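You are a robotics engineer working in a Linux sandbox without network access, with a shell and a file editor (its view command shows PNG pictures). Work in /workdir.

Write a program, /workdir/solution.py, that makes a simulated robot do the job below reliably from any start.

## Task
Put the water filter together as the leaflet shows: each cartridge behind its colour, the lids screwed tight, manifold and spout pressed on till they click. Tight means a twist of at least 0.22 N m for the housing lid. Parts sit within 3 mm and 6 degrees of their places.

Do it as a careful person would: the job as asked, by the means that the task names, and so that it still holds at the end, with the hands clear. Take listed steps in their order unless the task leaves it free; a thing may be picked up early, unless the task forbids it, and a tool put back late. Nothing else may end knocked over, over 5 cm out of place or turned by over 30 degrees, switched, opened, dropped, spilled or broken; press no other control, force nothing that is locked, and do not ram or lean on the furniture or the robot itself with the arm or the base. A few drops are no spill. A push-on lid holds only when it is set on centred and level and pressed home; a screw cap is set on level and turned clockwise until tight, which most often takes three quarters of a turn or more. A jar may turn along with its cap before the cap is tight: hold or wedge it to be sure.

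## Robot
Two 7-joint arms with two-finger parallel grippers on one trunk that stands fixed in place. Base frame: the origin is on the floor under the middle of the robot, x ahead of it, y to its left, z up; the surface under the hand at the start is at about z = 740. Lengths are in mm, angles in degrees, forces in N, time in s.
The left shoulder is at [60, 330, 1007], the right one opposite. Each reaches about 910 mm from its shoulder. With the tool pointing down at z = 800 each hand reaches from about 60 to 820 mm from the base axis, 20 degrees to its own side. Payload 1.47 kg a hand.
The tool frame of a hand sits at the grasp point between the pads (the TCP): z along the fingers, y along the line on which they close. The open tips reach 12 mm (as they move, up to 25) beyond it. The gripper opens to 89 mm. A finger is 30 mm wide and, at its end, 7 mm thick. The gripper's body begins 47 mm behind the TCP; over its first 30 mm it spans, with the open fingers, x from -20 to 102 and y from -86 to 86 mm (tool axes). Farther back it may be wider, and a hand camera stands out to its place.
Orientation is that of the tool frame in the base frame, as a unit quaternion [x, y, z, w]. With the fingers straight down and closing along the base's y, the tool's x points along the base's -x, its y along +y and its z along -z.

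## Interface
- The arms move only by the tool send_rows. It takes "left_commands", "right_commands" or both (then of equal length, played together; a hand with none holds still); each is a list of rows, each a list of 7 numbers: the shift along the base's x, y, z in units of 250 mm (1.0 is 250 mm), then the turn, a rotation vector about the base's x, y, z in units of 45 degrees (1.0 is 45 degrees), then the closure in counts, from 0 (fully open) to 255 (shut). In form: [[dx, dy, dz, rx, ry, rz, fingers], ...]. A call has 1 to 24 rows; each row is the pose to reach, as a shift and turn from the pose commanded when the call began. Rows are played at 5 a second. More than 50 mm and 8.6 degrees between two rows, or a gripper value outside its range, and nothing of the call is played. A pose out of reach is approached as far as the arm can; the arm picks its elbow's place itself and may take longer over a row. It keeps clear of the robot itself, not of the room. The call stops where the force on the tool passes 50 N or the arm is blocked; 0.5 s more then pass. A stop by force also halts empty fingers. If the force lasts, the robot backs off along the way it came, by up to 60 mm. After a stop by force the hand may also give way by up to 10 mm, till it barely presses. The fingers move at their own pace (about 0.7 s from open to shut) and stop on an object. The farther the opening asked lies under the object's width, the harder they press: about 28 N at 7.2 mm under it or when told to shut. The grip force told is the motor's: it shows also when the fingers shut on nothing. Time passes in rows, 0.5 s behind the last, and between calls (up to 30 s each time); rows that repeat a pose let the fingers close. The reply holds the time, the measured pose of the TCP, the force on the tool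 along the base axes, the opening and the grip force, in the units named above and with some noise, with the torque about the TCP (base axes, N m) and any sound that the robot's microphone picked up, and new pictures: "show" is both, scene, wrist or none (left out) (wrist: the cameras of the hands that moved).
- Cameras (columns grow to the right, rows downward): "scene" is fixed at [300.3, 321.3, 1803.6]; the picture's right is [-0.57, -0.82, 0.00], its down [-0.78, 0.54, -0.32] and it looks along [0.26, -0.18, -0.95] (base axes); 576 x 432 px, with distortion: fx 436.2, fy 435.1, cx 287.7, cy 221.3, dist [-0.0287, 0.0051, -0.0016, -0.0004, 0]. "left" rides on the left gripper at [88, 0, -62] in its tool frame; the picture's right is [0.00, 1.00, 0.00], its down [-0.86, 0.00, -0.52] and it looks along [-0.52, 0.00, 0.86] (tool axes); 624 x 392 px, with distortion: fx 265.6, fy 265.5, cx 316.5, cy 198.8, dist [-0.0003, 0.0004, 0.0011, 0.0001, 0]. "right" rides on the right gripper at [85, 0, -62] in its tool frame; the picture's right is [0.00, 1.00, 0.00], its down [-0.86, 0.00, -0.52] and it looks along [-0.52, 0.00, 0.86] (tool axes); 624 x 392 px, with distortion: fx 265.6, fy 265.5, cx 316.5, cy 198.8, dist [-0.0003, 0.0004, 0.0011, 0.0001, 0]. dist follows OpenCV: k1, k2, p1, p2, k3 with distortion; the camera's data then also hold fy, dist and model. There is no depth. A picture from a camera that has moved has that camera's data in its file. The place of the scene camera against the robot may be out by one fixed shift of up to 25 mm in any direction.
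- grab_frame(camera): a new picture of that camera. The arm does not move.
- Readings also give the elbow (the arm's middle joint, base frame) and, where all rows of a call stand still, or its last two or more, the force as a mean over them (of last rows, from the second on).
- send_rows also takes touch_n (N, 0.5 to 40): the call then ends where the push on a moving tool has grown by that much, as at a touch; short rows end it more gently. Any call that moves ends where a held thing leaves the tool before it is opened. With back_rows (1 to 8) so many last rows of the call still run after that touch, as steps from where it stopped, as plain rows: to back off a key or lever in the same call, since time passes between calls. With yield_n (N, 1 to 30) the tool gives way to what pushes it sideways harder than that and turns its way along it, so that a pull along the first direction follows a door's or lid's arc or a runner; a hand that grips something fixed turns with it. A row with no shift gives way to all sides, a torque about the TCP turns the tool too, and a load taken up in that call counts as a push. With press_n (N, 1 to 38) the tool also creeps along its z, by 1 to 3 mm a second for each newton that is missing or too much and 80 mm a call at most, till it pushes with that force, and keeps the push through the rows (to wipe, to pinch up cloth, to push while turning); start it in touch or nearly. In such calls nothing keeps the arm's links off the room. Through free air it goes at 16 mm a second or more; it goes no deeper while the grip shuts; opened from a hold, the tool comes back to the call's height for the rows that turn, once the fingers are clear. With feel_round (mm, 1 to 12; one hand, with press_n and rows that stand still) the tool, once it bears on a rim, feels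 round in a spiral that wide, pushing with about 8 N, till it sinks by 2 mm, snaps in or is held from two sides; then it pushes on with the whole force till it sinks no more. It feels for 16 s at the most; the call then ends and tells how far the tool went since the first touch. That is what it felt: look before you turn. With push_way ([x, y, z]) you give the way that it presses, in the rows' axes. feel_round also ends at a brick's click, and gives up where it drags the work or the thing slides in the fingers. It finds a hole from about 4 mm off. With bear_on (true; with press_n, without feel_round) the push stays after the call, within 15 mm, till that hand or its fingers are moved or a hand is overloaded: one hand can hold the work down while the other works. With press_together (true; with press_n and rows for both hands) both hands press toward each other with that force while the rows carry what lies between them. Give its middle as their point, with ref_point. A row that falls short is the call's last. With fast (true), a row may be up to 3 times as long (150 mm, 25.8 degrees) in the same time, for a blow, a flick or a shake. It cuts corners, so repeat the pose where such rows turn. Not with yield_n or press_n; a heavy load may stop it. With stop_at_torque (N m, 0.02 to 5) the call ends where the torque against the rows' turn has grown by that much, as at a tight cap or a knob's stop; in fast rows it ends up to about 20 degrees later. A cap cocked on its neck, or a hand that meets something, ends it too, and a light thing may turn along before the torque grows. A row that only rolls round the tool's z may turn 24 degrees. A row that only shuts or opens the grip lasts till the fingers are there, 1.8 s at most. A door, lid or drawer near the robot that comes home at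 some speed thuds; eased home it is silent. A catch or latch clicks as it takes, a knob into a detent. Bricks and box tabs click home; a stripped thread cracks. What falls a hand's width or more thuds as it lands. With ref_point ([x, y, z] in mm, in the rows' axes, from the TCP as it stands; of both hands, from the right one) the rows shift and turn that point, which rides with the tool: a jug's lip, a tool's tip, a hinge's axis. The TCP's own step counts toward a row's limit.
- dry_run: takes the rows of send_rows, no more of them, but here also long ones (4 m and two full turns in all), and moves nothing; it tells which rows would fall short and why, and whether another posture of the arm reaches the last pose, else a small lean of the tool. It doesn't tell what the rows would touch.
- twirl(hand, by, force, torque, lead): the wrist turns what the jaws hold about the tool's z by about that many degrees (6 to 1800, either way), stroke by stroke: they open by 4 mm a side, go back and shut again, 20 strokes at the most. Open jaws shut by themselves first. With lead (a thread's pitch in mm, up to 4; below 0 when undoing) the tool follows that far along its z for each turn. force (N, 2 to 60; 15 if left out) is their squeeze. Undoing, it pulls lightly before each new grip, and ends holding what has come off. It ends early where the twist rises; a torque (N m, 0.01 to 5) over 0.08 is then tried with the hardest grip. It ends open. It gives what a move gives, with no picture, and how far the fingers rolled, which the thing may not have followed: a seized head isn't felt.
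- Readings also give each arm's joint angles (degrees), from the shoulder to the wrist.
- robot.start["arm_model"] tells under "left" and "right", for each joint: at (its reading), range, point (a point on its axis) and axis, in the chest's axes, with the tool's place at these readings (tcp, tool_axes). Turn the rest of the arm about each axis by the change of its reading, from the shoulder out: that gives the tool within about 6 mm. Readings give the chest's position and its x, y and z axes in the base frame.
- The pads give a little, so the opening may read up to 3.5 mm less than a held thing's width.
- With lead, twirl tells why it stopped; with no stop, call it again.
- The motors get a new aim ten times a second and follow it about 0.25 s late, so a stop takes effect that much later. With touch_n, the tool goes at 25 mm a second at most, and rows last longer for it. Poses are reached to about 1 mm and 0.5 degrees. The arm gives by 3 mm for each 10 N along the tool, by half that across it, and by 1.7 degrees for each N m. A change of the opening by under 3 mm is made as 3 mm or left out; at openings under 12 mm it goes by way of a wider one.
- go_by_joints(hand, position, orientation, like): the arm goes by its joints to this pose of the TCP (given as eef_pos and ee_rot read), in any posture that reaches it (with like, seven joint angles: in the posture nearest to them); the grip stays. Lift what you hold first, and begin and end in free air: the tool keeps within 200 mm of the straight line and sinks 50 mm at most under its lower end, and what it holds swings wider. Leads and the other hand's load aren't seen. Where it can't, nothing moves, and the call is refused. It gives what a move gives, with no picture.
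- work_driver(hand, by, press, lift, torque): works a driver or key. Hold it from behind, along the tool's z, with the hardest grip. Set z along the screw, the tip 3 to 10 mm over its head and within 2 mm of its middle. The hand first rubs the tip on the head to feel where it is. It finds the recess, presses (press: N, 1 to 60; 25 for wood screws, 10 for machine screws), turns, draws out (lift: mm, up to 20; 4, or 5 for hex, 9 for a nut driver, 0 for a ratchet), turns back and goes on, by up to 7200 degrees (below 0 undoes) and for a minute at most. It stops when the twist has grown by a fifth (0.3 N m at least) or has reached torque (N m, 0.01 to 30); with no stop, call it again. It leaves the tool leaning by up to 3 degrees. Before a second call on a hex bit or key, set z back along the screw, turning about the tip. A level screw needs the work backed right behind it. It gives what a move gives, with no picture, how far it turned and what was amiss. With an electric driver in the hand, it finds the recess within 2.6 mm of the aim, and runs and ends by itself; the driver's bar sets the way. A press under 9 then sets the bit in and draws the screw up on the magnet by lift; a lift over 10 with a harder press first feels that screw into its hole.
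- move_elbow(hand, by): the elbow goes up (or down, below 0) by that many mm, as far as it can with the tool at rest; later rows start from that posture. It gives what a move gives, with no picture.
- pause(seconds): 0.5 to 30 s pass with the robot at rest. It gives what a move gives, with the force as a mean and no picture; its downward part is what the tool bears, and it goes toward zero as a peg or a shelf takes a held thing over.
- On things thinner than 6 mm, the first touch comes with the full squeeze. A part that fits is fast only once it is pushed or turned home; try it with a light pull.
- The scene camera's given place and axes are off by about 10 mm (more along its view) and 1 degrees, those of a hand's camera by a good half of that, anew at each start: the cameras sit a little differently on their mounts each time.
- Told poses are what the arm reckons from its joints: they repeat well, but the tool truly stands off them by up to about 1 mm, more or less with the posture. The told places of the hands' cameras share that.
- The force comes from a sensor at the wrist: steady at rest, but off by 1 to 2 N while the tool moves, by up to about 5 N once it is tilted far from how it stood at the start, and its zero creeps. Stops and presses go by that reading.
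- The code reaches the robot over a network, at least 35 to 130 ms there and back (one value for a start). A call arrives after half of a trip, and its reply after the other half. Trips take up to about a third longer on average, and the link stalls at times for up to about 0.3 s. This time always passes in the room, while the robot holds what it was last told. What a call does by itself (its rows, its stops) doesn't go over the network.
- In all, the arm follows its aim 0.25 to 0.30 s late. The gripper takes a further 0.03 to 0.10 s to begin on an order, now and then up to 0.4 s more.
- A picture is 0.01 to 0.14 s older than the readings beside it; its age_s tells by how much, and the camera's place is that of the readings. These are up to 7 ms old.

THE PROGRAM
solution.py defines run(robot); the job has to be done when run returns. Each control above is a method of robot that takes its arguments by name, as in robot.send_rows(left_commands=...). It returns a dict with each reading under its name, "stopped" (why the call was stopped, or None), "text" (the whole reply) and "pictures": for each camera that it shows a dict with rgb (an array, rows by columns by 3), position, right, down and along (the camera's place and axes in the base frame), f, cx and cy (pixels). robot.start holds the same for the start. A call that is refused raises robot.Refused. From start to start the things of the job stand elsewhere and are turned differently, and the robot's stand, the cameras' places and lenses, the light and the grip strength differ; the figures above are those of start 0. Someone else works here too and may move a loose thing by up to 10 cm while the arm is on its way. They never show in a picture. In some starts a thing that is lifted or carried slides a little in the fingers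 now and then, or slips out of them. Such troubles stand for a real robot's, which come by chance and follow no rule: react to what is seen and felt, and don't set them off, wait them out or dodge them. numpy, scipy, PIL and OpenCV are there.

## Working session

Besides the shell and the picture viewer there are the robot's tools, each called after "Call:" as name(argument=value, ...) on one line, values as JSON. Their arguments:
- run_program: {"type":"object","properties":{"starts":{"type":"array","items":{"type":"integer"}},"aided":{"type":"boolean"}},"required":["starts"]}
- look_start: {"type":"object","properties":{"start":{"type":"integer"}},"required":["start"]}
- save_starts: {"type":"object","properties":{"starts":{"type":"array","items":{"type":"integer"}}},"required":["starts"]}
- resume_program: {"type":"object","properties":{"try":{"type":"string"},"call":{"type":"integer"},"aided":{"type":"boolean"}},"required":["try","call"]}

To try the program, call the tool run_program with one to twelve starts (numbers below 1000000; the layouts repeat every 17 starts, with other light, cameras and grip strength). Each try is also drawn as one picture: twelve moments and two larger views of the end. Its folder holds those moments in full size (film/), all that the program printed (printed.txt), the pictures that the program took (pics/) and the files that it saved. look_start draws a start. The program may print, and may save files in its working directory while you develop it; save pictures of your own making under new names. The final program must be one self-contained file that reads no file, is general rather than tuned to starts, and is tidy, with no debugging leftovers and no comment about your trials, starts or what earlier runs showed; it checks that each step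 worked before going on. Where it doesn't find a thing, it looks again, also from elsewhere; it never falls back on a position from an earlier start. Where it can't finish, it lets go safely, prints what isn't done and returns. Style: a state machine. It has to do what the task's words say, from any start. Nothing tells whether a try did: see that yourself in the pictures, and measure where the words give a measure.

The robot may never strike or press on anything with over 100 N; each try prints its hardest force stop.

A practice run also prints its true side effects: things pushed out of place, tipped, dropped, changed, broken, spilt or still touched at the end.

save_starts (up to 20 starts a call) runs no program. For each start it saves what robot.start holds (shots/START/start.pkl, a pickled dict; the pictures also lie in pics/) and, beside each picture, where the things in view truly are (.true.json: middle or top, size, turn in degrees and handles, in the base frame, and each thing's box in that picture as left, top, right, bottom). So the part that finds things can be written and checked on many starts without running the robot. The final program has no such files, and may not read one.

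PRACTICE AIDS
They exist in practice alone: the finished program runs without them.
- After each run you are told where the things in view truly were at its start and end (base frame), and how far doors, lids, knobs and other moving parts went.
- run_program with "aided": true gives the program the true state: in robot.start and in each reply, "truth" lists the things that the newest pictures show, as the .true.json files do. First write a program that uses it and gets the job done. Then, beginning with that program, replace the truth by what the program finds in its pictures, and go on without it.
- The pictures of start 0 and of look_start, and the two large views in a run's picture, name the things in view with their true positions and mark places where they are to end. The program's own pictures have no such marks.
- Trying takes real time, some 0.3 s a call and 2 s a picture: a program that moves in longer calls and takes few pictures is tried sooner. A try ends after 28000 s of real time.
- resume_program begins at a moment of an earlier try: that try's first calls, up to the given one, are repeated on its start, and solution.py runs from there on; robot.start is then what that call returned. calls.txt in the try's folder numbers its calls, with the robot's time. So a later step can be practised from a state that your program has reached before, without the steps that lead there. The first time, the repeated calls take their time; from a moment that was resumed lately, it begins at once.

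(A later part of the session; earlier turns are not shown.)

Call:
run_program(starts=[145,146,147,148,149,150,151,152,153,154,155,156])

```text
start 145: the program ran to its end; ended at 926 s after 470 calls; force stops 0; side effects: none; picture: runs/102_start145/film.png
truly, at the start (base frame, mm): water filter base middle [435.0, 161.0, 817.0], turned -90.0 degrees; sediment cartridge middle [523.0, 465.0, 796.0], turned 18.0 degrees; sealing ring middle [456.0, 567.0, 758.0], turned 89.0 degrees; carbon cartridge middle [543.0, 377.0, 796.0], turned -89.0 degrees; sealing ring middle [363.0, 465.0, 755.0], turned 149.0 degrees; mineral cartridge middle [535.0, 550.0, 796.0], turned -72.0 degrees; sealing ring middle [361.0, 364.0, 756.0], turned 141.0 degrees; housing lid middle [404.0, -72.0, 772.0], turned -94.0 degrees; housing lid middle [398.0, -155.0, 772.0], turned -94.0 degrees; housing lid middle [393.0, -238.0, 772.0], turned -94.0 degrees; pipe manifold middle [488.0, -161.0, 767.0], turned -94.0 degrees; swivel spout middle [563.0, -162.0, 795.0], turned 176.0 degrees; cartridge tray middle [482.0, 459.0, 748.0], turned -89.0 degrees; filter lid tray middle [473.0, -160.0, 758.0], turned -94.0 degrees
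truly, at the end (base frame, mm): water filter base middle [426.0, 159.0, 817.0], turned -88.0 degrees; sediment cartridge middle [431.0, 263.0, 820.0], turned -1.0 degrees; sealing ring middle [434.0, 180.0, 837.0], turned 36.0 degrees; carbon cartridge middle [434.0, 180.0, 820.0], turned -116.0 degrees; sealing ring middle [437.0, 94.0, 837.0], turned 27.0 degrees; mineral cartridge middle [438.0, 93.0, 820.0], turned -131.0 degrees; sealing ring middle [430.0, 263.0, 837.0], turned 76.0 degrees; housing lid middle [438.0, 94.0, 866.0], turned 69.0 degrees; housing lid middle [434.0, 179.0, 866.0], turned 131.0 degrees; housing lid middle [431.0, 264.0, 866.0], turned 130.0 degrees; pipe manifold middle [435.0, 149.0, 902.0], turned -88.0 degrees; swivel spout middle [407.0, 32.0, 959.0], turned -87.0 degrees; cartridge tray middle [482.0, 459.0, 748.0], turned -89.0 degrees
The water filter is put together.

start 146: the program ran to its end; ended at 922 s after 456 calls; force stops 0; side effects: none; picture: runs/102_start146/film.png
truly, at the start (base frame, mm): water filter base middle [476.0, 207.0, 817.0], turned -88.0 degrees; sediment cartridge middle [559.0, 484.0, 796.0], turned 111.0 degrees; sealing ring middle [558.0, 569.0, 748.0], turned 70.0 degrees; carbon cartridge middle [544.0, 412.0, 796.0], turned 139.0 degrees; sealing ring middle [391.0, 498.0, 754.0], turned -55.0 degrees; mineral cartridge middle [478.0, 735.0, 790.0], turned 116.0 degrees; sealing ring middle [629.0, 460.0, 754.0], turned 167.0 degrees; housing lid middle [410.0, -22.0, 772.0], turned -79.0 degrees; housing lid middle [390.0, -98.0, 772.0], turned -93.0 degrees; housing lid middle [386.0, -180.0, 772.0], turned -93.0 degrees; pipe manifold middle [480.0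, -102.0, 767.0], turned -93.0 degrees; swivel spout middle [554.0, -102.0, 795.0], turned 177.0 degrees; filter lid tray middle [465.0, -101.0, 758.0], turned -93.0 degrees; cartridge tray middle [485.0, 510.0, 748.0], turned -90.0 degrees; water filter leaflet middle [747.0, 183.0, 873.0], turned -88.0 degrees
truly, at the end (base frame, mm): water filter base middle [476.0, 207.0, 817.0], turned -88.0 degrees; sediment cartridge middle [481.0, 313.0, 820.0], turned 92.0 degrees; sealing ring middle [484.0, 227.0, 837.0], turned 32.0 degrees; carbon cartridge middle [483.0, 227.0, 820.0], turned 111.0 degrees; sealing ring middle [481.0, 313.0, 837.0], turned -102.0 degrees; mineral cartridge middle [487.0, 142.0, 820.0], turned 49.0 degrees; sealing ring middle [487.0, 143.0, 837.0], turned -4.0 degrees; housing lid middle [481.0, 312.0, 866.0], turned 86.0 degrees; housing lid middle [487.0, 142.0, 866.0], turned 85.0 degrees; housing lid middle [484.0, 227.0, 866.0], turned 134.0 degrees; pipe manifold middle [485.0, 197.0, 902.0], turned -88.0 degrees; swivel spout middle [455.0, 81.0, 959.0], turned -88.0 degrees; cartridge tray middle [485.0, 510.0, 748.0], turned -90.0 degrees
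The water filter is put together.

start 147: the program ran to its end; ended at 940 s after 465 calls; force stops 0; side effects: none; picture: runs/102_start147/film.png
truly, at the start (base frame, mm): water filter base middle [496.0, 101.0, 817.0], turned -97.0 degrees; sediment cartridge middle [580.0, 440.0, 796.0], turned -62.0 degrees; sealing ring middle [633.0, 223.0, 742.0], turned 26.0 degrees; carbon cartridge middle [600.0, 351.0, 796.0], turned -46.0 degrees; sealing ring middle [421.0, 437.0, 755.0], turned 91.0 degrees; mineral cartridge middle [466.0, 612.0, 790.0], turned -116.0 degrees; sealing ring middle [679.0, 538.0, 752.0], turned -128.0 degrees; housing lid middle [451.0, -131.0, 772.0], turned -90.0 degrees; housing lid middle [450.0, -214.0, 772.0], turned -90.0 degrees; housing lid middle [450.0, -297.0, 772.0], turned -90.0 degrees; pipe manifold middle [540.0, -214.0, 767.0], turned -90.0 degrees; swivel spout middle [615.0, -210.0, 795.0], turned -180.0 degrees; filter lid tray middle [525.0, -214.0, 758.0], turned -90.0 degrees; cartridge tray middle [535.0, 410.0, 748.0], turned -90.0 degrees
truly, at the end (base frame, mm): water filter base middle [494.0, 101.0, 817.0], turned -97.0 degrees; sealing ring middle [515.0, 205.0, 837.0], turned 1.0 degrees; carbon cartridge middle [505.0, 119.0, 820.0], turned -72.0 degrees; sealing ring middle [506.0, 119.0, 837.0], turned 51.0 degrees; mineral cartridge middle [495.0, 36.0, 820.0], turned 166.0 degrees; sealing ring middle [495.0, 36.0, 837.0], turned 158.0 degrees; housing lid middle [495.0, 35.0, 866.0], turned 40.0 degrees; housing lid middle [505.0, 120.0, 866.0], turned 123.0 degrees; housing lid middle [516.0, 204.0, 866.0], turned 124.0 degrees; pipe manifold middle [502.0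, 90.0, 902.0], turned -97.0 degrees; swivel spout middle [454.0, -21.0, 959.0], turned -95.0 degrees; cartridge tray middle [535.0, 410.0, 748.0], turned -90.0 degrees
lid on housing 3: it is not where it was seen
lid on housing 3: it is not where it was seen
The water filter is put together.

start 148: the program ran to its end; ended at 922 s after 440 calls; force stops 0; side effects: none; picture: runs/102_start148/film.png
truly, at the start (base frame, mm): water filter base middle [561.0, 95.0, 817.0], turned -90.0 degrees; sediment cartridge middle [630.0, 441.0, 796.0], turned -7.0 degrees; sealing ring middle [730.0, 393.0, 742.0], turned 75.0 degrees; carbon cartridge middle [616.0, 312.0, 796.0], turned -92.0 degrees; sealing ring middle [428.0, 201.0, 742.0], turned -173.0 degrees; mineral cartridge middle [766.0, 473.0, 790.0], turned -174.0 degrees; sealing ring middle [456.0, 393.0, 753.0], turned -74.0 degrees; housing lid middle [526.0, -127.0, 772.0], turned -108.0 degrees; housing lid middle [521.0, -224.0, 772.0], turned 94.0 degrees; housing lid middle [520.0, -304.0, 772.0], turned 94.0 degrees; pipe manifold middle [592.0, -216.0, 767.0], turned -90.0 degrees; swivel spout middle [667.0, -211.0, 795.0], turned -179.0 degrees; filter lid tray middle [577.0, -216.0, 758.0], turned -90.0 degrees
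truly, at the end (base frame, mm): water filter base middle [561.0, 94.0, 817.0], turned -91.0 degrees; sediment cartridge middle [571.0, 198.0, 820.0], turned -36.0 degrees; sealing ring middle [569.0, 28.0, 837.0], turned 23.0 degrees; carbon cartridge middle [570.0, 115.0, 820.0], turned -111.0 degrees; sealing ring middle [572.0, 198.0, 837.0], turned -180.0 degrees; mineral cartridge middle [569.0, 30.0, 820.0], turned 145.0 degrees; sealing ring middle [570.0, 114.0, 837.0], turned -158.0 degrees; housing lid middle [571.0, 199.0, 866.0], turned 94.0 degrees; housing lid middle [569.0, 29.0, 866.0], turned -86.0 degrees; housing lid middle [570.0, 114.0, 866.0], turned -58.0 degrees; pipe manifold middle [570.0, 84.0, 902.0], turned -91.0 degrees; swivel spout middle [535.0, -31.0, 959.0], turned -91.0 degrees; cartridge tray middle [558.0, 397.0, 748.0], turned -92.0 degrees
The water filter is put together.

start 149: the program ran to its end; ended at 1119 s after 554 calls; force stops 0; side effects: none; picture: runs/102_start149/film.png
truly, at the start (base frame, mm): water filter base middle [591.0, 56.0, 817.0], turned -87.0 degrees; sediment cartridge middle [679.0, 361.0, 796.0], turned -93.0 degrees; sealing ring middle [606.0, 533.0, 742.0], turned -12.0 degrees; carbon cartridge middle [695.0, 277.0, 796.0], turned -90.0 degrees; sealing ring middle [804.0, 370.0, 742.0], turned 51.0 degrees; mineral cartridge middle [691.0, 471.0, 796.0], turned -98.0 degrees; sealing ring middle [712.0, 52.0, 742.0], turned 103.0 degrees; housing lid middle [533.0, -184.0, 772.0], turned -84.0 degrees; housing lid middle [542.0, -266.0, 772.0], turned -84.0 degrees; housing lid middle [550.0, -349.0, 772.0], turned -84.0 degrees; pipe manifold middle [631.0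, -257.0, 767.0], turned -84.0 degrees; swivel spout middle [705.0, -246.0, 795.0], turned -174.0 degrees; filter lid tray middle [616.0, -259.0, 758.0], turned -84.0 degrees
truly, at the end (base frame, mm): water filter base middle [589.0, 56.0, 817.0], turned -87.0 degrees; sediment cartridge middle [593.0, 160.0, 820.0], turned -119.0 degrees; sealing ring middle [598.0, 77.0, 837.0], turned 143.0 degrees; carbon cartridge middle [597.0, 75.0, 820.0], turned -105.0 degrees; sealing ring middle [602.0, -8.0, 837.0], turned 22.0 degrees; mineral cartridge middle [601.0, -9.0, 820.0], turned -145.0 degrees; sealing ring middle [594.0, 161.0, 837.0], turned 6.0 degrees; housing lid middle [593.0, 161.0, 866.0], turned 57.0 degrees; housing lid middle [601.0, -9.0, 866.0], turned 110.0 degrees; housing lid middle [597.0, 76.0, 866.0], turned 127.0 degrees; pipe manifold middle [599.0, 46.0, 902.0], turned -87.0 degrees; swivel spout middle [571.0, -71.0, 959.0], turned -86.0 degrees
sealing ring on housing 1: it slipped out of the fingers
sealing ring on housing 3: it slipped out of the fingers
The water filter is put together.

start 150: the program ran to its end; ended at 958 s after 484 calls; force stops 0; side effects: none; picture: runs/102_start150/film.png
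truly, at the start (base frame, mm): water filter base middle [526.0, 10.0, 817.0], turned -88.0 degrees; sediment cartridge middle [577.0, 308.0, 796.0], turned 31.0 degrees; sealing ring middle [390.0, 373.0, 754.0], turned 84.0 degrees; carbon cartridge middle [595.0, 227.0, 796.0], turned -90.0 degrees; sealing ring middle [469.0, 356.0, 755.0], turned -157.0 degrees; mineral cartridge middle [526.0, 527.0, 790.0], turned -96.0 degrees; sealing ring middle [390.0, 134.0, 742.0], turned 137.0 degrees; housing lid middle [450.0, -222.0, 772.0], turned -95.0 degrees; housing lid middle [443.0, -305.0, 772.0], turned -95.0 degrees; housing lid middle [450.0, -392.0, 772.0], turned 81.0 degrees; pipe manifold middle [533.0, -312.0, 767.0], turned -95.0 degrees; swivel spout middle [608.0, -314.0, 795.0], turned 176.0 degrees; cartridge tray middle [535.0, 310.0, 748.0], turned -90.0 degrees; filter lid tray middle [518.0, -311.0, 758.0], turned -95.0 degrees
truly, at the end (base frame, mm): water filter base middle [523.0, 9.0, 817.0], turned -89.0 degrees; sediment cartridge middle [530.0, 114.0, 820.0], turned 11.0 degrees; sealing ring middle [532.0, 29.0, 837.0], turned -101.0 degrees; carbon cartridge middle [532.0, 30.0, 820.0], turned -116.0 degrees; sealing ring middle [534.0, -57.0, 837.0], turned 108.0 degrees; mineral cartridge middle [533.0, -55.0, 820.0], turned -151.0 degrees; housing lid middle [533.0, -56.0, 866.0], turned 87.0 degrees; housing lid middle [530.0, 114.0, 866.0], turned 103.0 degrees; housing lid middle [532.0, 29.0, 866.0], turned -137.0 degrees; pipe manifold middle [532.0, -1.0, 902.0], turned -89.0 degrees; swivel spout middle [501.0, -117.0, 959.0], turned -88.0 degrees; filter lid tray middle [518.0, -311.0, 758.0], turned -94.0 degrees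; cartridge tray middle [535.0, 310.0, 748.0], turned -90.0 degrees
lid on housing 2: it is not where it was seen
lid on housing 2: it is not where it was seen
The water filter is put together.

start 151: the program ran to its end; ended at 933 s after 439 calls; force stops 0; side effects: none; picture: runs/102_start151/film.png
truly, at the start (base frame, mm): water filter base middle [561.0, 197.0, 817.0], turned -93.0 degrees; sediment cartridge middle [627.0, 541.0, 796.0], turned -81.0 degrees; sealing ring middle [513.0, 658.0, 753.0], turned 134.0 degrees; carbon cartridge middle [629.0, 443.0, 796.0], turned 92.0 degrees; sealing ring middle [499.0, 500.0, 755.0], turned 13.0 degrees; mineral cartridge middle [645.0, 593.0, 796.0], turned -90.0 degrees; sealing ring middle [432.0, 353.0, 742.0], turned 158.0 degrees; housing lid middle [536.0, -13.0, 772.0], turned 121.0 degrees; housing lid middle [510.0, -110.0, 772.0], turned -90.0 degrees; housing lid middle [534.0, -198.0, 772.0], turned 127.0 degrees; pipe manifold middle [600.0, -110.0, 767.0], turned -90.0 degrees; swivel spout middle [675.0, -106.0, 795.0], turned -180.0 degrees; cartridge tray middle [585.0, 510.0, 748.0], turned -90.0 degrees; filter lid tray middle [585.0, -110.0, 758.0], turned -90.0 degrees
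truly, at the end (base frame, mm): water filter base middle [560.0, 197.0, 817.0], turned -93.0 degrees; sediment cartridge middle [574.0, 301.0, 820.0], turned -113.0 degrees; sealing ring middle [565.0, 131.0, 837.0], turned 64.0 degrees; carbon cartridge middle [570.0, 217.0, 820.0], turned 68.0 degrees; sealing ring middle [571.0, 217.0, 837.0], turned -59.0 degrees; mineral cartridge middle [565.0, 130.0, 820.0], turned -145.0 degrees; sealing ring middle [575.0, 301.0, 837.0], turned 155.0 degrees; housing lid middle [574.0, 301.0, 866.0], turned -50.0 degrees; housing lid middle [570.0, 216.0, 866.0], turned 117.0 degrees; housing lid middle [565.0, 131.0, 866.0], turned -56.0 degrees; pipe manifold middle [568.0, 186.0, 902.0], turned -93.0 degrees; swivel spout middle [529.0, 73.0, 959.0], turned -93.0 degrees; cartridge tray middle [585.0, 510.0, 748.0], turned -90.0 degrees
The water filter is put together.

start 152: the program ran to its end; ended at 930 s after 456 calls; force stops 0; side effects: none; picture: runs/102_start152/film.png
truly, at the start (base frame, mm): water filter base middle [497.0, 112.0, 817.0], turned -90.0 degrees; sediment cartridge middle [595.0, 410.0, 796.0], turned -90.0 degrees; sealing ring middle [490.0, 570.0, 751.0], turned -61.0 degrees; carbon cartridge middle [614.0, 305.0, 796.0], turned 123.0 degrees; sealing ring middle [444.0, 413.0, 754.0], turned -129.0 degrees; mineral cartridge middle [614.0, 461.0, 796.0], turned -96.0 degrees; sealing ring middle [623.0, 180.0, 742.0], turned 117.0 degrees; housing lid middle [455.0, -105.0, 772.0], turned -92.0 degrees; housing lid middle [453.0, -188.0, 772.0], turned -92.0 degrees; housing lid middle [451.0, -271.0, 772.0], turned -92.0 degrees; pipe manifold middle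 [543.0, -191.0, 767.0], turned -92.0 degrees; swivel spout middle [618.0, -189.0, 795.0], turned 179.0 degrees; filter lid tray middle [528.0, -190.0, 758.0], turned -92.0 degrees; cartridge tray middle [535.0, 410.0, 748.0], turned -90.0 degrees
truly, at the end (base frame, mm): water filter base middle [495.0, 110.0, 817.0], turned -88.0 degrees; carbon cartridge middle [503.0, 132.0, 820.0], turned 106.0 degrees; sealing ring middle [506.0, 46.0, 837.0], turned -161.0 degrees; mineral cartridge middle [506.0, 47.0, 820.0], turned -134.0 degrees; sealing ring middle [503.0, 131.0, 837.0], turned 80.0 degrees; housing lid middle [506.0, 46.0, 866.0], turned 55.0 degrees; housing lid middle [503.0, 131.0, 866.0], turned 123.0 degrees; housing lid middle [500.0, 216.0, 866.0], turned 124.0 degrees; pipe manifold middle [504.0, 101.0, 902.0], turned -88.0 degrees; swivel spout middle [475.0, -16.0, 959.0], turned -87.0 degrees; cartridge tray middle [535.0, 410.0, 748.0], turned -90.0 degrees
The water filter is put together.

start 153: the program ran to its end; ended at 1091 s after 540 calls; force stops 0; side effects: none; picture: runs/102_start153/film.png
truly, at the start (base frame, mm): water filter base middle [575.0, 155.0, 817.0], turned -92.0 degrees; sediment cartridge middle [714.0, 459.0, 796.0], turned 179.0 degrees; sealing ring middle [535.0, 516.0, 753.0], turned -47.0 degrees; carbon cartridge middle [695.0, 377.0, 796.0], turned -90.0 degrees; sealing ring middle [491.0, 352.0, 754.0], turned 102.0 degrees; mineral cartridge middle [698.0, 625.0, 790.0], turned -11.0 degrees; sealing ring middle [600.0, 359.0, 753.0], turned -48.0 degrees; housing lid middle [560.0, -77.0, 772.0], turned -90.0 degrees; housing lid middle [560.0, -160.0, 772.0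], turned -90.0 degrees; housing lid middle [560.0, -243.0, 772.0], turned -90.0 degrees; pipe manifold middle [650.0, -160.0, 767.0], turned -90.0 degrees; swivel spout middle [725.0, -156.0, 795.0], turned -180.0 degrees; filter lid tray middle [635.0, -160.0, 758.0], turned -90.0 degrees; cartridge tray middle [635.0, 460.0, 748.0], turned -90.0 degrees
truly, at the end (base frame, mm): water filter base middle [575.0, 155.0, 817.0], turned -91.0 degrees; sediment cartridge middle [585.0, 260.0, 820.0], turned 159.0 degrees; sealing ring middle [585.0, 174.0, 837.0], turned -116.0 degrees; carbon cartridge middle [585.0, 175.0, 820.0], turned -121.0 degrees; sealing ring middle [585.0, 261.0, 837.0], turned 34.0 degrees; mineral cartridge middle [584.0, 89.0, 820.0], turned -57.0 degrees; sealing ring middle [584.0, 91.0, 837.0], turned 60.0 degrees; housing lid middle [585.0, 260.0, 866.0], turned 58.0 degrees; housing lid middle [584.0, 175.0, 866.0], turned 51.0 degrees; housing lid middle [583.0, 90.0, 866.0], turned 148.0 degrees; pipe manifold middle [584.0, 145.0, 902.0], turned -91.0 degrees; swivel spout middle [549.0, 31.0, 959.0], turned -93.0 degrees; cartridge tray middle [635.0, 460.0, 748.0], turned -90.0 degrees
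lid on housing 3: it is not where it was seen
lid on housing 3: it is not where it was seen
The water filter is put together.

start 154: the program ran to its end; ended at 977 s after 497 calls; force stops 0; side effects: none; picture: runs/102_start154/film.png
truly, at the start (base frame, mm): water filter base middle [570.0, -1.0, 817.0], turned -82.0 degrees; sediment cartridge middle [645.0, 310.0, 796.0], turned -90.0 degrees; sealing ring middle [442.0, 142.0, 742.0], turned 10.0 degrees; carbon cartridge middle [645.0, 227.0, 796.0], turned -90.0 degrees; sealing ring middle [714.0, 402.0, 758.0], turned -147.0 degrees; mineral cartridge middle [645.0, 393.0, 796.0], turned -90.0 degrees; sealing ring middle [617.0, 479.0, 742.0], turned 15.0 degrees; housing lid middle [483.0, -229.0, 772.0], turned -88.0 degrees; housing lid middle [486.0, -312.0, 772.0], turned -88.0 degrees; housing lid middle [489.0, -395.0, 772.0], turned -88.0 degrees; pipe manifold middle [576.0, -308.0, 767.0], turned -88.0 degrees; swivel spout middle [650.0, -302.0, 795.0], turned -178.0 degrees; filter lid tray middle [561.0, -309.0, 758.0], turned -88.0 degrees
truly, at the end (base frame, mm): water filter base middle [573.0, -2.0, 817.0], turned -81.0 degrees; sediment cartridge middle [565.0, 105.0, 820.0], turned -111.0 degrees; sealing ring middle [564.0, 103.0, 837.0], turned 21.0 degrees; carbon cartridge middle [579.0, 20.0, 820.0], turned -110.0 degrees; sealing ring middle [592.0, -63.0, 837.0], turned 137.0 degrees; mineral cartridge middle [592.0, -64.0, 820.0], turned -133.0 degrees; sealing ring middle [579.0, 19.0, 837.0], turned -9.0 degrees; housing lid middle [592.0, -64.0, 866.0], turned -177.0 degrees; housing lid middle [565.0, 103.0, 866.0], turned 133.0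 degrees; housing lid middle [579.0, 20.0, 866.0], turned 131.0 degrees; pipe manifold middle [584.0, -10.0, 902.0], turned -81.0 degrees; swivel spout middle [569.0, -129.0, 959.0], turned -81.0 degrees; filter lid tray middle [561.0, -309.0, 758.0], turned -88.0 degrees
lid on housing 2: it is not where it was seen
lid on housing 2: it is not where it was seen
The water filter is put together.

start 155: the program ran to its end; ended at 884 s after 450 calls; force stops 0; side effects: none; picture: runs/102_start155/film.png
truly, at the start (base frame, mm): water filter base middle [499.0, 55.0, 817.0], turned -91.0 degrees; sediment cartridge middle [595.0, 360.0, 796.0], turned -90.0 degrees; sealing ring middle [660.0, 496.0, 753.0], turned -169.0 degrees; carbon cartridge middle [605.0, 295.0, 796.0], turned 25.0 degrees; sealing ring middle [393.0, 414.0, 755.0], turned -104.0 degrees; mineral cartridge middle [595.0, 443.0, 796.0], turned -90.0 degrees; sealing ring middle [630.0, 213.0, 753.0], turned 170.0 degrees; housing lid middle [460.0, -177.0, 772.0], turned -90.0 degrees; housing lid middle [460.0, -260.0, 772.0], turned -90.0 degrees; housing lid middle [474.0, -354.0, 772.0], turned 149.0 degrees; pipe manifold middle [550.0, -260.0, 767.0], turned -90.0 degrees; swivel spout middle [625.0, -256.0, 795.0], turned -180.0 degrees; cartridge tray middle [535.0, 360.0, 748.0], turned -90.0 degrees; filter lid tray middle [535.0, -260.0, 758.0], turned -90.0 degrees
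truly, at the end (base frame, mm): water filter base middle [499.0, 54.0, 817.0], turned -92.0 degrees; sediment cartridge middle [511.0, 160.0, 820.0], turned -144.0 degrees; sealing ring middle [506.0, -11.0, 837.0], turned 47.0 degrees; carbon cartridge middle [509.0, 75.0, 820.0], turned -8.0 degrees; sealing ring middle [511.0, 160.0, 837.0], turned 177.0 degrees; mineral cartridge middle [507.0, -11.0, 820.0], turned -141.0 degrees; sealing ring middle [508.0, 74.0, 837.0], turned 102.0 degrees; housing lid middle [506.0, -11.0, 866.0], turned 98.0 degrees; housing lid middle [511.0, 159.0, 866.0], turned 120.0 degrees; housing lid middle [509.0, 74.0, 866.0], turned 8.0 degrees; pipe manifold middle [508.0, 44.0, 902.0], turned -92.0 degrees; swivel spout middle [471.0, -71.0, 959.0], turned -91.0 degrees; cartridge tray middle [535.0, 360.0, 748.0], turned -90.0 degrees
The water filter is put together.

start 156: the program ran to its end; ended at 897 s after 428 calls; force stops 0; side effects: none; picture: runs/102_start156/film.png
truly, at the start (base frame, mm): water filter base middle [572.0, 159.0, 817.0], turned -94.0 degrees; sediment cartridge middle [632.0, 481.0, 796.0], turned -70.0 degrees; sealing ring middle [636.0, 635.0, 742.0], turned 162.0 degrees; carbon cartridge middle [628.0, 365.0, 796.0], turned 31.0 degrees; sealing ring middle [763.0, 517.0, 742.0], turned -46.0 degrees; mineral cartridge middle [645.0, 543.0, 796.0], turned -90.0 degrees; sealing ring middle [501.0, 584.0, 758.0], turned -178.0 degrees; housing lid middle [489.0, -89.0, 772.0], turned 84.0 degrees; housing lid middle [507.0, -166.0, 772.0], turned -89.0 degrees; housing lid middle [508.0, -249.0, 772.0], turned -89.0 degrees; pipe manifold middle [597.0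, -164.0, 767.0], turned -89.0 degrees; swivel spout middle [672.0, -159.0, 795.0], turned -179.0 degrees; filter lid tray middle [582.0, -165.0, 758.0], turned -89.0 degrees; cartridge tray middle [585.0, 460.0, 748.0], turned -90.0 degrees
truly, at the end (base frame, mm): water filter base middle [570.0, 160.0, 817.0], turned -95.0 degrees; sediment cartridge middle [589.0, 264.0, 820.0], turned -97.0 degrees; sealing ring middle [580.0, 179.0, 837.0], turned 117.0 degrees; carbon cartridge middle [581.0, 178.0, 820.0], turned 8.0 degrees; sealing ring middle [572.0, 95.0, 837.0], turned 159.0 degrees; mineral cartridge middle [572.0, 94.0, 820.0], turned -147.0 degrees; sealing ring middle [589.0, 264.0, 837.0], turned 157.0 degrees; housing lid middle [588.0, 264.0, 866.0], turned -139.0 degrees; housing lid middle [581.0, 179.0, 866.0], turned 56.0 degrees; housing lid middle [573.0, 94.0, 866.0], turned 115.0 degrees; pipe manifold middle [578.0, 149.0, 902.0], turned -95.0 degrees; swivel spout middle [534.0, 37.0, 959.0], turned -94.0 degrees; cartridge tray middle [585.0, 460.0, 748.0], turned -90.0 degrees
The water filter is put together.
```

```bash
cd /workdir && cp final.py fallback_102.py && cat t19.py && python t19.py 102 && ls runs/102_start147 && ls runs/102_start147/pics | wc -l && cat t38.py && cat lg.sh
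```

```text
import glob,sys,numpy as np
from PIL import Image, ImageDraw
r=sys.argv[1]
ds=sorted(glob.glob(f'runs/{r}_start*'))
W=Image.new('RGB',(4*400,3*300))
for k,d in enumerate(ds):
    im=Image.open(sorted(glob.glob(d+'/film/*.png'))[-1]).convert('RGB'); im=im.resize((400,300)); ImageDraw.Draw(im).text((4,4),d[5:],fill='yellow'); W.paste(im,(k%4*400,k//4*300))
W.save('tmp/ends.png')
calls.txt
film
film.png
pics
printed.txt
solution.py
180
import cv2, numpy as np, sys, glob
d=sys.argv[1]; cols=int(sys.argv[2]); ims=[]
for n in sys.argv[3:]:
    f=glob.glob(f'runs/{d}/pics/{int(n):03d}_*.png')[0]
    im=cv2.imread(f); cv2.putText(im,str(n),(5,15),0,.5,(0,255,255),1); ims.append(im)
while len(ims)%cols: ims.append(np.zeros_like(ims[0]))
cv2.imwrite('tmp/a.png',np.vstack([np.hstack(ims[i:i+cols]) for i in range(0,len(ims),cols)]))
#!/bin/sh
# compact log: lg.sh RUN from to
awk -v a=$2 -v b=$3 '/^#[0-9]/{n=substr($1,2)+0} n>=a && n<=b' runs/$1/log.txt | grep -v "^   hold\|^       \|^   > \|heard\|^   foot" | sed 's/sealing ring on housing /R/; s/lid on housing /L/; s/ cartridge on housing / C/' | tr -s ' ' | awk '/^#/{printf "\n%s", $0; next}{printf " |%s", substr($0,1,110)}'; echo
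```

View /workdir/tmp/ends.png

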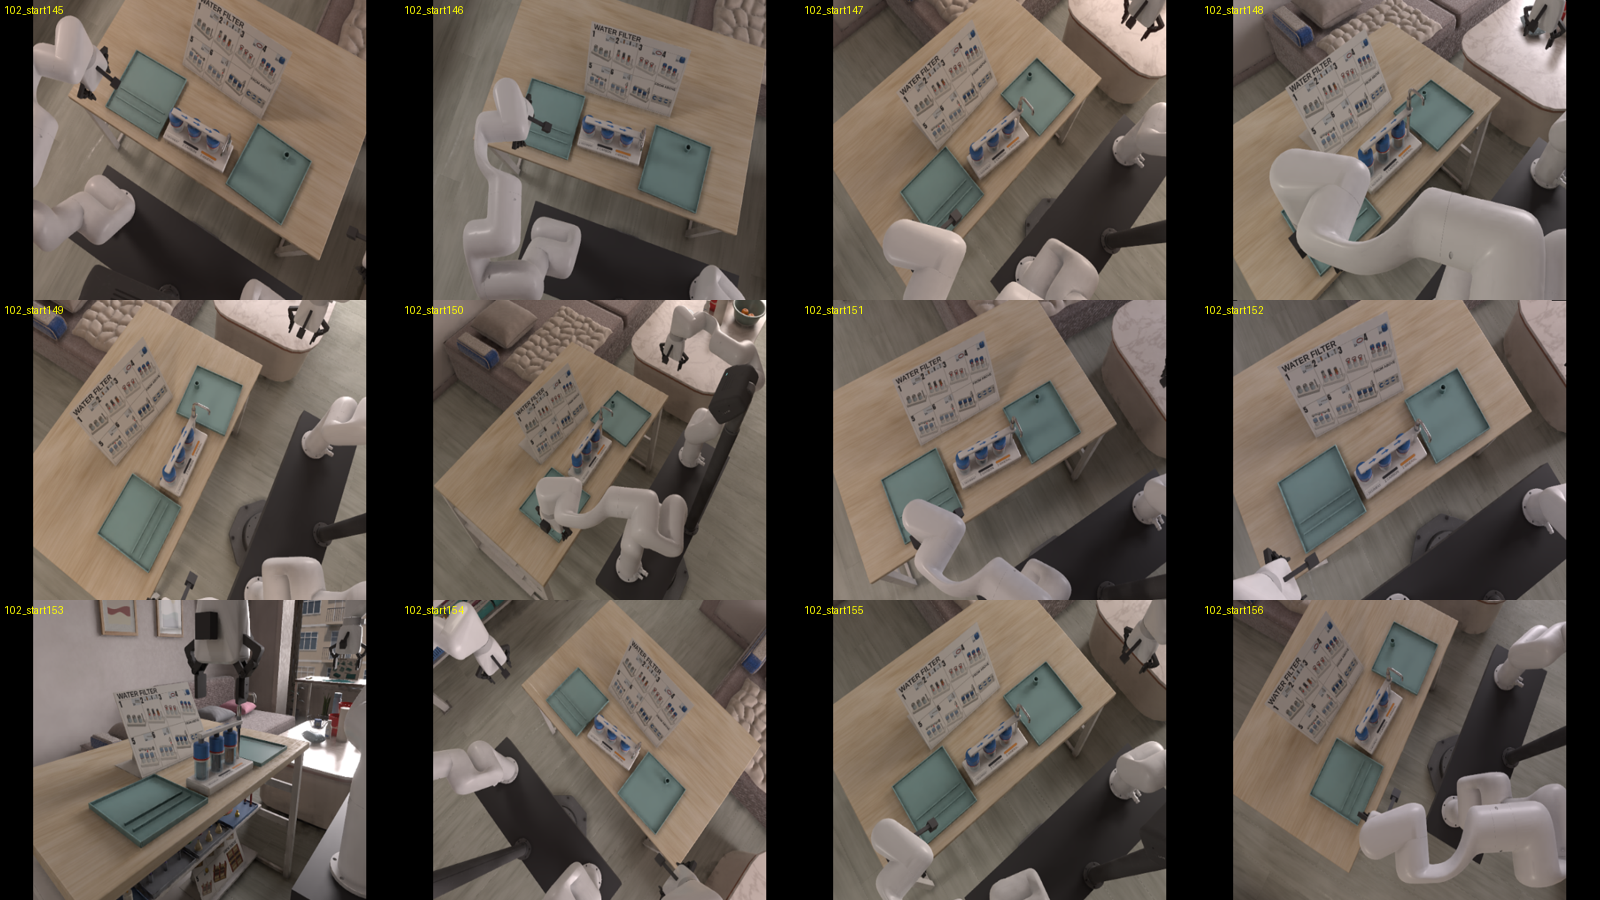

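```bash
cd /workdir && for s in 147 150 153 154; do echo == $s; cat runs/102_start$s/printed.txt; grep -n "twirl" runs/102_start$s/calls.txt | cut -c1-150; ls runs/102_start$s/pics | grep png | tr '\n' ' '; echo; done; sed -n 1,5p runs/102_start147/calls.txt | cut -c1-300
```

```text
== 147
lid on housing 3: it is not where it was seen
lid on housing 3: it is not where it was seen
The water filter is put together.
304:304 545.1 s twirl
334:334 654.9 s twirl
385:385 811.7 s twirl
000_left.png 000_right.png 000_scene.png 004_right.png 006_right.png 008_right.png 011_right.png 014_right.png 018_right.png 022_right.png 025_right.png 032_left.png 034_left.png 036_left.png 039_left.png 043_left.png 047_left.png 050_left.png 055_left.png 058_left.png 073_left.png 086_left.png 088_left.png 091_left.png 094_left.png 109_left.png 120_left.png 122_left.png 125_left.png 128_left.png 143_left.png 155_left.png 157_left.png 160_left.png 162_left.png 166_left.png 181_left.png 183_left.png 195_left.png 197_left.png 213_left.png 215_left.png 217_left.png 219_left.png 223_left.png 240_left.png 242_left.png 254_left.png 256_left.png 258_left.png 260_left.png 264_left.png 280_left.png 283_left.png 295_left.png 297_left.png 314_left.png 316_left.png 322_right.png 325_right.png 337_right.png 351_right.png 353_right.png 355_right.png 358_right.png 369_right.png 383_right.png 385_right.png 389_right.png 392_right.png 396_right.png 398_right.png 401_right.png 403_right.png 408_right.png 411_right.png 423_right.png 438_right.png 440_right.png 442_right.png 445_right.png 455_right.png 473_right.png 475_right.png 479_right.png 481_right.png 485_right.png 496_right.png 512_right.png 514_right.png 
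== 150
lid on housing 2: it is not where it was seen
lid on housing 2: it is not where it was seen
The water filter is put together.
313:313 556.9 s twirl
366:366 714.4 s twirl
400:400 827.2 s twirl
000_left.png 000_right.png 000_scene.png 006_right.png 009_right.png 011_right.png 014_right.png 016_right.png 020_right.png 024_right.png 027_right.png 031_left.png 033_left.png 035_left.png 038_left.png 042_left.png 046_left.png 049_left.png 054_left.png 057_left.png 072_left.png 084_left.png 086_left.png 089_left.png 092_left.png 107_left.png 119_left.png 121_left.png 124_left.png 127_left.png 142_left.png 154_left.png 156_left.png 159_left.png 161_left.png 165_left.png 179_left.png 181_left.png 194_left.png 196_left.png 212_left.png 214_left.png 216_left.png 218_left.png 222_left.png 238_left.png 241_left.png 252_left.png 254_left.png 268_left.png 271_left.png 273_left.png 275_left.png 278_left.png 289_left.png 291_left.png 304_left.png 306_left.png 320_left.png 322_left.png 328_right.png 331_right.png 345_right.png 361_right.png 363_right.png 367_right.png 370_right.png 374_right.png 377_right.png 379_right.png 381_right.png 387_right.png 390_right.png 402_right.png 417_right.png 419_right.png 423_right.png 426_right.png 439_right.png 453_right.png 455_right.png 457_right.png 460_right.png 473_right.png 487_right.png 489_right.png 493_right.png 495_right.png 499_right.png 513_right.png 532_right.png 534_right.png 
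== 153
lid on housing 3: it is not where it was seen
lid on housing 3: it is not where it was seen
The water filter is put together.
276:276 499.9 s twirl
289:289 535.4 s twirl
323:323 661.0 s twirl
371:371 819.0 s twirl
000_left.png 000_right.png 000_scene.png 003_right.png 006_right.png 009_right.png 011_right.png 014_right.png 018_right.png 022_right.png 025_right.png 029_left.png 031_left.png 034_left.png 036_left.png 040_left.png 044_left.png 047_left.png 052_left.png 056_left.png 068_left.png 081_left.png 083_left.png 086_left.png 089_left.png 104_left.png 115_left.png 117_left.png 120_left.png 123_left.png 138_left.png 150_left.png 152_left.png 155_left.png 157_left.png 160_left.png 173_left.png 176_left.png 188_left.png 190_left.png 193_left.png 195_left.png 198_left.png 211_left.png 214_left.png 224_left.png 226_left.png 241_left.png 243_left.png 245_left.png 247_left.png 252_left.png 268_left.png 272_left.png 274_left.png 285_left.png 287_left.png 289_left.png 293_left.png 306_left.png 321_left.png 323_left.png 336_left.png 338_left.png 340_left.png 343_left.png 357_left.png 371_left.png 373_left.png 378_right.png 381_right.png 385_right.png 387_right.png 389_right.png 392_right.png 397_right.png 400_right.png 411_right.png 422_right.png 424_right.png 426_right.png 429_right.png 442_right.png 456_right.png 467_right.png 478_right.png 488_right.png 504_left.png 507_left.png 510_left.png 523_left.png 542_left.png 544_left.png 547_right.png 549_right.png 553_right.png 565_right.png 589_right.png 591_right.png 
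== 154
lid on housing 2: it is not where it was seen
lid on housing 2: it is not where it was seen
The water filter is put together.
334:334 584.2 s twirl
387:387 744.5 s twirl
421:421 855.2 s twirl
000_left.png 000_right.png 000_scene.png 005_right.png 007_right.png 010_right.png 012_right.png 015_right.png 019_right.png 023_right.png 026_right.png 030_left.png 032_left.png 034_left.png 037_left.png 041_left.png 045_left.png 048_left.png 053_left.png 056_left.png 071_left.png 084_left.png 086_left.png 089_left.png 092_left.png 107_left.png 117_left.png 119_left.png 122_left.png 125_left.png 139_left.png 151_left.png 153_left.png 156_left.png 158_left.png 162_left.png 179_left.png 181_left.png 194_left.png 197_left.png 216_left.png 218_left.png 231_left.png 233_left.png 236_left.png 238_left.png 241_left.png 258_left.png 262_left.png 273_left.png 275_left.png 289_left.png 292_left.png 294_left.png 296_left.png 299_left.png 316_left.png 320_left.png 331_left.png 333_left.png 345_left.png 347_left.png 353_right.png 356_right.png 370_right.png 383_right.png 385_right.png 389_right.png 392_right.png 396_right.png 398_right.png 401_right.png 403_right.png 408_right.png 411_right.png 425_right.png 439_right.png 441_right.png 445_right.png 448_right.png 460_right.png 475_right.png 477_right.png 481_right.png 484_right.png 493_right.png 508_right.png 510_right.png 512_right.png 514_right.png 518_right.png 528_right.png 546_right.png 548_right.png 
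1 3.4 s send_rows
2 5.2 s send_rows
3 5.9 s send_rows
4 7.6 s send_rows
5 8.4 s send_rows
```

```bash
cd /workdir && python t38.py 102_start147 3 022 025 389 392 396 398 401 403 408
```

```text
(no output)
```

View /workdir/tmp/a.png

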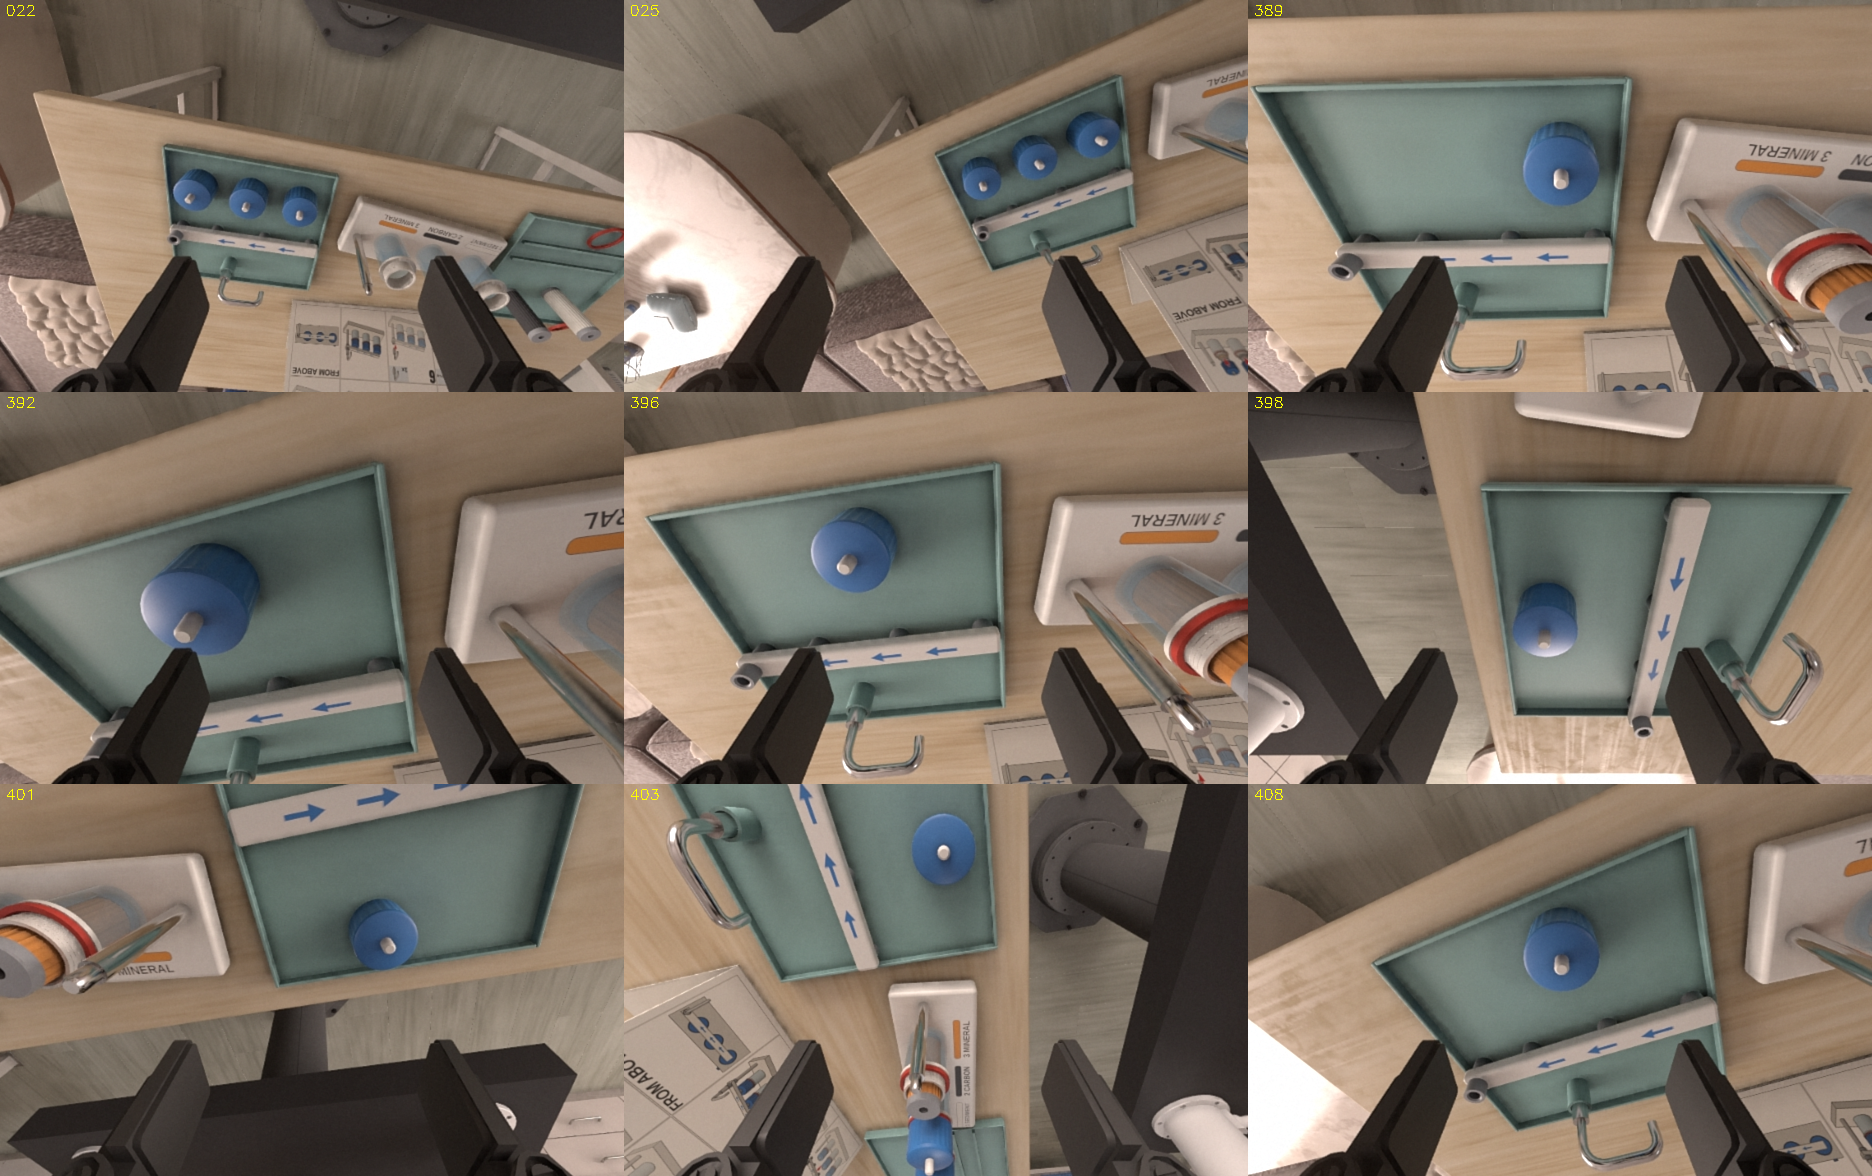

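Call:
run_program(starts=[137,142])

```text
start 137: the program ran to its end; ended at 1077 s after 537 calls; force stops 0; side effects: none; picture: runs/103_start137/film.png
truly, at the start (base frame, mm): water filter base middle [570.0, -1.0, 817.0], turned -82.0 degrees; sediment cartridge middle [645.0, 310.0, 796.0], turned -90.0 degrees; sealing ring middle [442.0, 142.0, 742.0], turned 10.0 degrees; carbon cartridge middle [645.0, 227.0, 796.0], turned -90.0 degrees; sealing ring middle [714.0, 402.0, 758.0], turned -147.0 degrees; mineral cartridge middle [645.0, 393.0, 796.0], turned -90.0 degrees; sealing ring middle [617.0, 479.0, 742.0], turned 16.0 degrees; housing lid middle [483.0, -229.0, 772.0], turned -88.0 degrees; housing lid middle [486.0, -312.0, 772.0], turned -88.0 degrees; housing lid middle [489.0, -395.0, 772.0], turned -88.0 degrees; pipe manifold middle [576.0, -308.0, 767.0], turned -88.0 degrees; swivel spout middle [651.0, -301.0, 795.0], turned -178.0 degrees; filter lid tray middle [561.0, -309.0, 758.0], turned -88.0 degrees
truly, at the end (base frame, mm): water filter base middle [568.0, -2.0, 817.0], turned -81.0 degrees; sediment cartridge middle [561.0, 105.0, 820.0], turned -106.0 degrees; sealing ring middle [561.0, 103.0, 837.0], turned 26.0 degrees; carbon cartridge middle [574.0, 18.0, 820.0], turned -110.0 degrees; sealing ring middle [587.0, -64.0, 837.0], turned -148.0 degrees; mineral cartridge middle [587.0, -64.0, 820.0], turned -132.0 degrees; sealing ring middle [573.0, 19.0, 837.0], turned -15.0 degrees; housing lid middle [574.0, 19.0, 866.0], turned 99.0 degrees; housing lid middle [561.0, 103.0, 866.0], turned 131.0 degrees; housing lid middle [587.0, -65.0, 866.0], turned 120.0 degrees; pipe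 manifold middle [578.0, -10.0, 902.0], turned -81.0 degrees; swivel spout middle [563.0, -129.0, 959.0], turned -81.0 degrees; filter lid tray middle [560.0, -308.0, 758.0], turned -88.0 degrees
sealing ring on housing 3: the fingers did not close on it
sealing ring on housing 3: it slipped out of the fingers
sealing ring on housing 3: it is not where it was seen
sealing ring on housing 3: it is not where it was seen
The water filter is put together.

start 142: the program ran to its end; ended at 1449 s after 634 calls; force stops 0; side effects: wf lid1 on the floor; picture: runs/103_start142/film.png
truly, at the start (base frame, mm): water filter base middle [452.0, 198.0, 817.0], turned -91.0 degrees; sediment cartridge middle [545.0, 510.0, 796.0], turned -90.0 degrees; sealing ring middle [472.0, 658.0, 753.0], turned 77.0 degrees; carbon cartridge middle [563.0, 410.0, 796.0], turned 134.0 degrees; sealing ring middle [340.0, 274.0, 742.0], turned 12.0 degrees; mineral cartridge middle [545.0, 593.0, 796.0], turned -90.0 degrees; sealing ring middle [487.0, 420.0, 748.0], turned 75.0 degrees; housing lid middle [437.0, -30.0, 772.0], turned -115.0 degrees; housing lid middle [410.0, -110.0, 772.0], turned -90.0 degrees; housing lid middle [410.0, -193.0, 772.0], turned -90.0 degrees; pipe manifold middle [500.0, -110.0, 767.0], turned -90.0 degrees; swivel spout middle [575.0, -106.0, 795.0], turned -180.0 degrees; filter lid tray middle [485.0, -110.0, 758.0], turned -90.0 degrees; cartridge tray middle [485.0, 510.0, 748.0], turned -90.0 degrees; water filter leaflet middle [769.0, 227.0, 873.0], turned -91.0 degrees
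truly, at the end (base frame, mm): water filter base middle [452.0, 198.0, 817.0], turned -91.0 degrees; sediment cartridge middle [462.0, 303.0, 820.0], turned -123.0 degrees; sealing ring middle [463.0, 303.0, 837.0], turned 12.0 degrees; carbon cartridge middle [461.0, 217.0, 820.0], turned 107.0 degrees; sealing ring middle [459.0, 133.0, 837.0], turned 14.0 degrees; mineral cartridge middle [460.0, 133.0, 820.0], turned -145.0 degrees; sealing ring middle [461.0, 218.0, 837.0], turned -16.0 degrees; housing lid middle [463.0, 303.0, 866.0], turned 67.0 degrees; housing lid middle [324.0, -53.0, 26.0], turned -131.0 degrees; housing lid middle [461.0, 218.0, 866.0], turned 129.0 degrees; pipe manifold middle [500.0, -110.0, 767.0], turned -90.0 degrees; swivel spout middle [575.0, -106.0, 795.0], turned -180.0 degrees; cartridge tray middle [485.0, 510.0, 748.0], turned -90.0 degrees
sealing ring on housing 3: it is not where it was seen
sealing ring on housing 3: it is not where it was seen
lid on housing 3: it slipped out of the fingers
lid on housing 3: it is nowhere to be seen
lid on housing 3: it is nowhere to be seen
lid on housing 3: it is nowhere to be seen
lid on housing 3: it is nowhere to be seen
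lid on housing 3: it is nowhere to be seen
lid on housing 3: it is nowhere to be seen
Not done: lid on housing 3, manifold, spout
```

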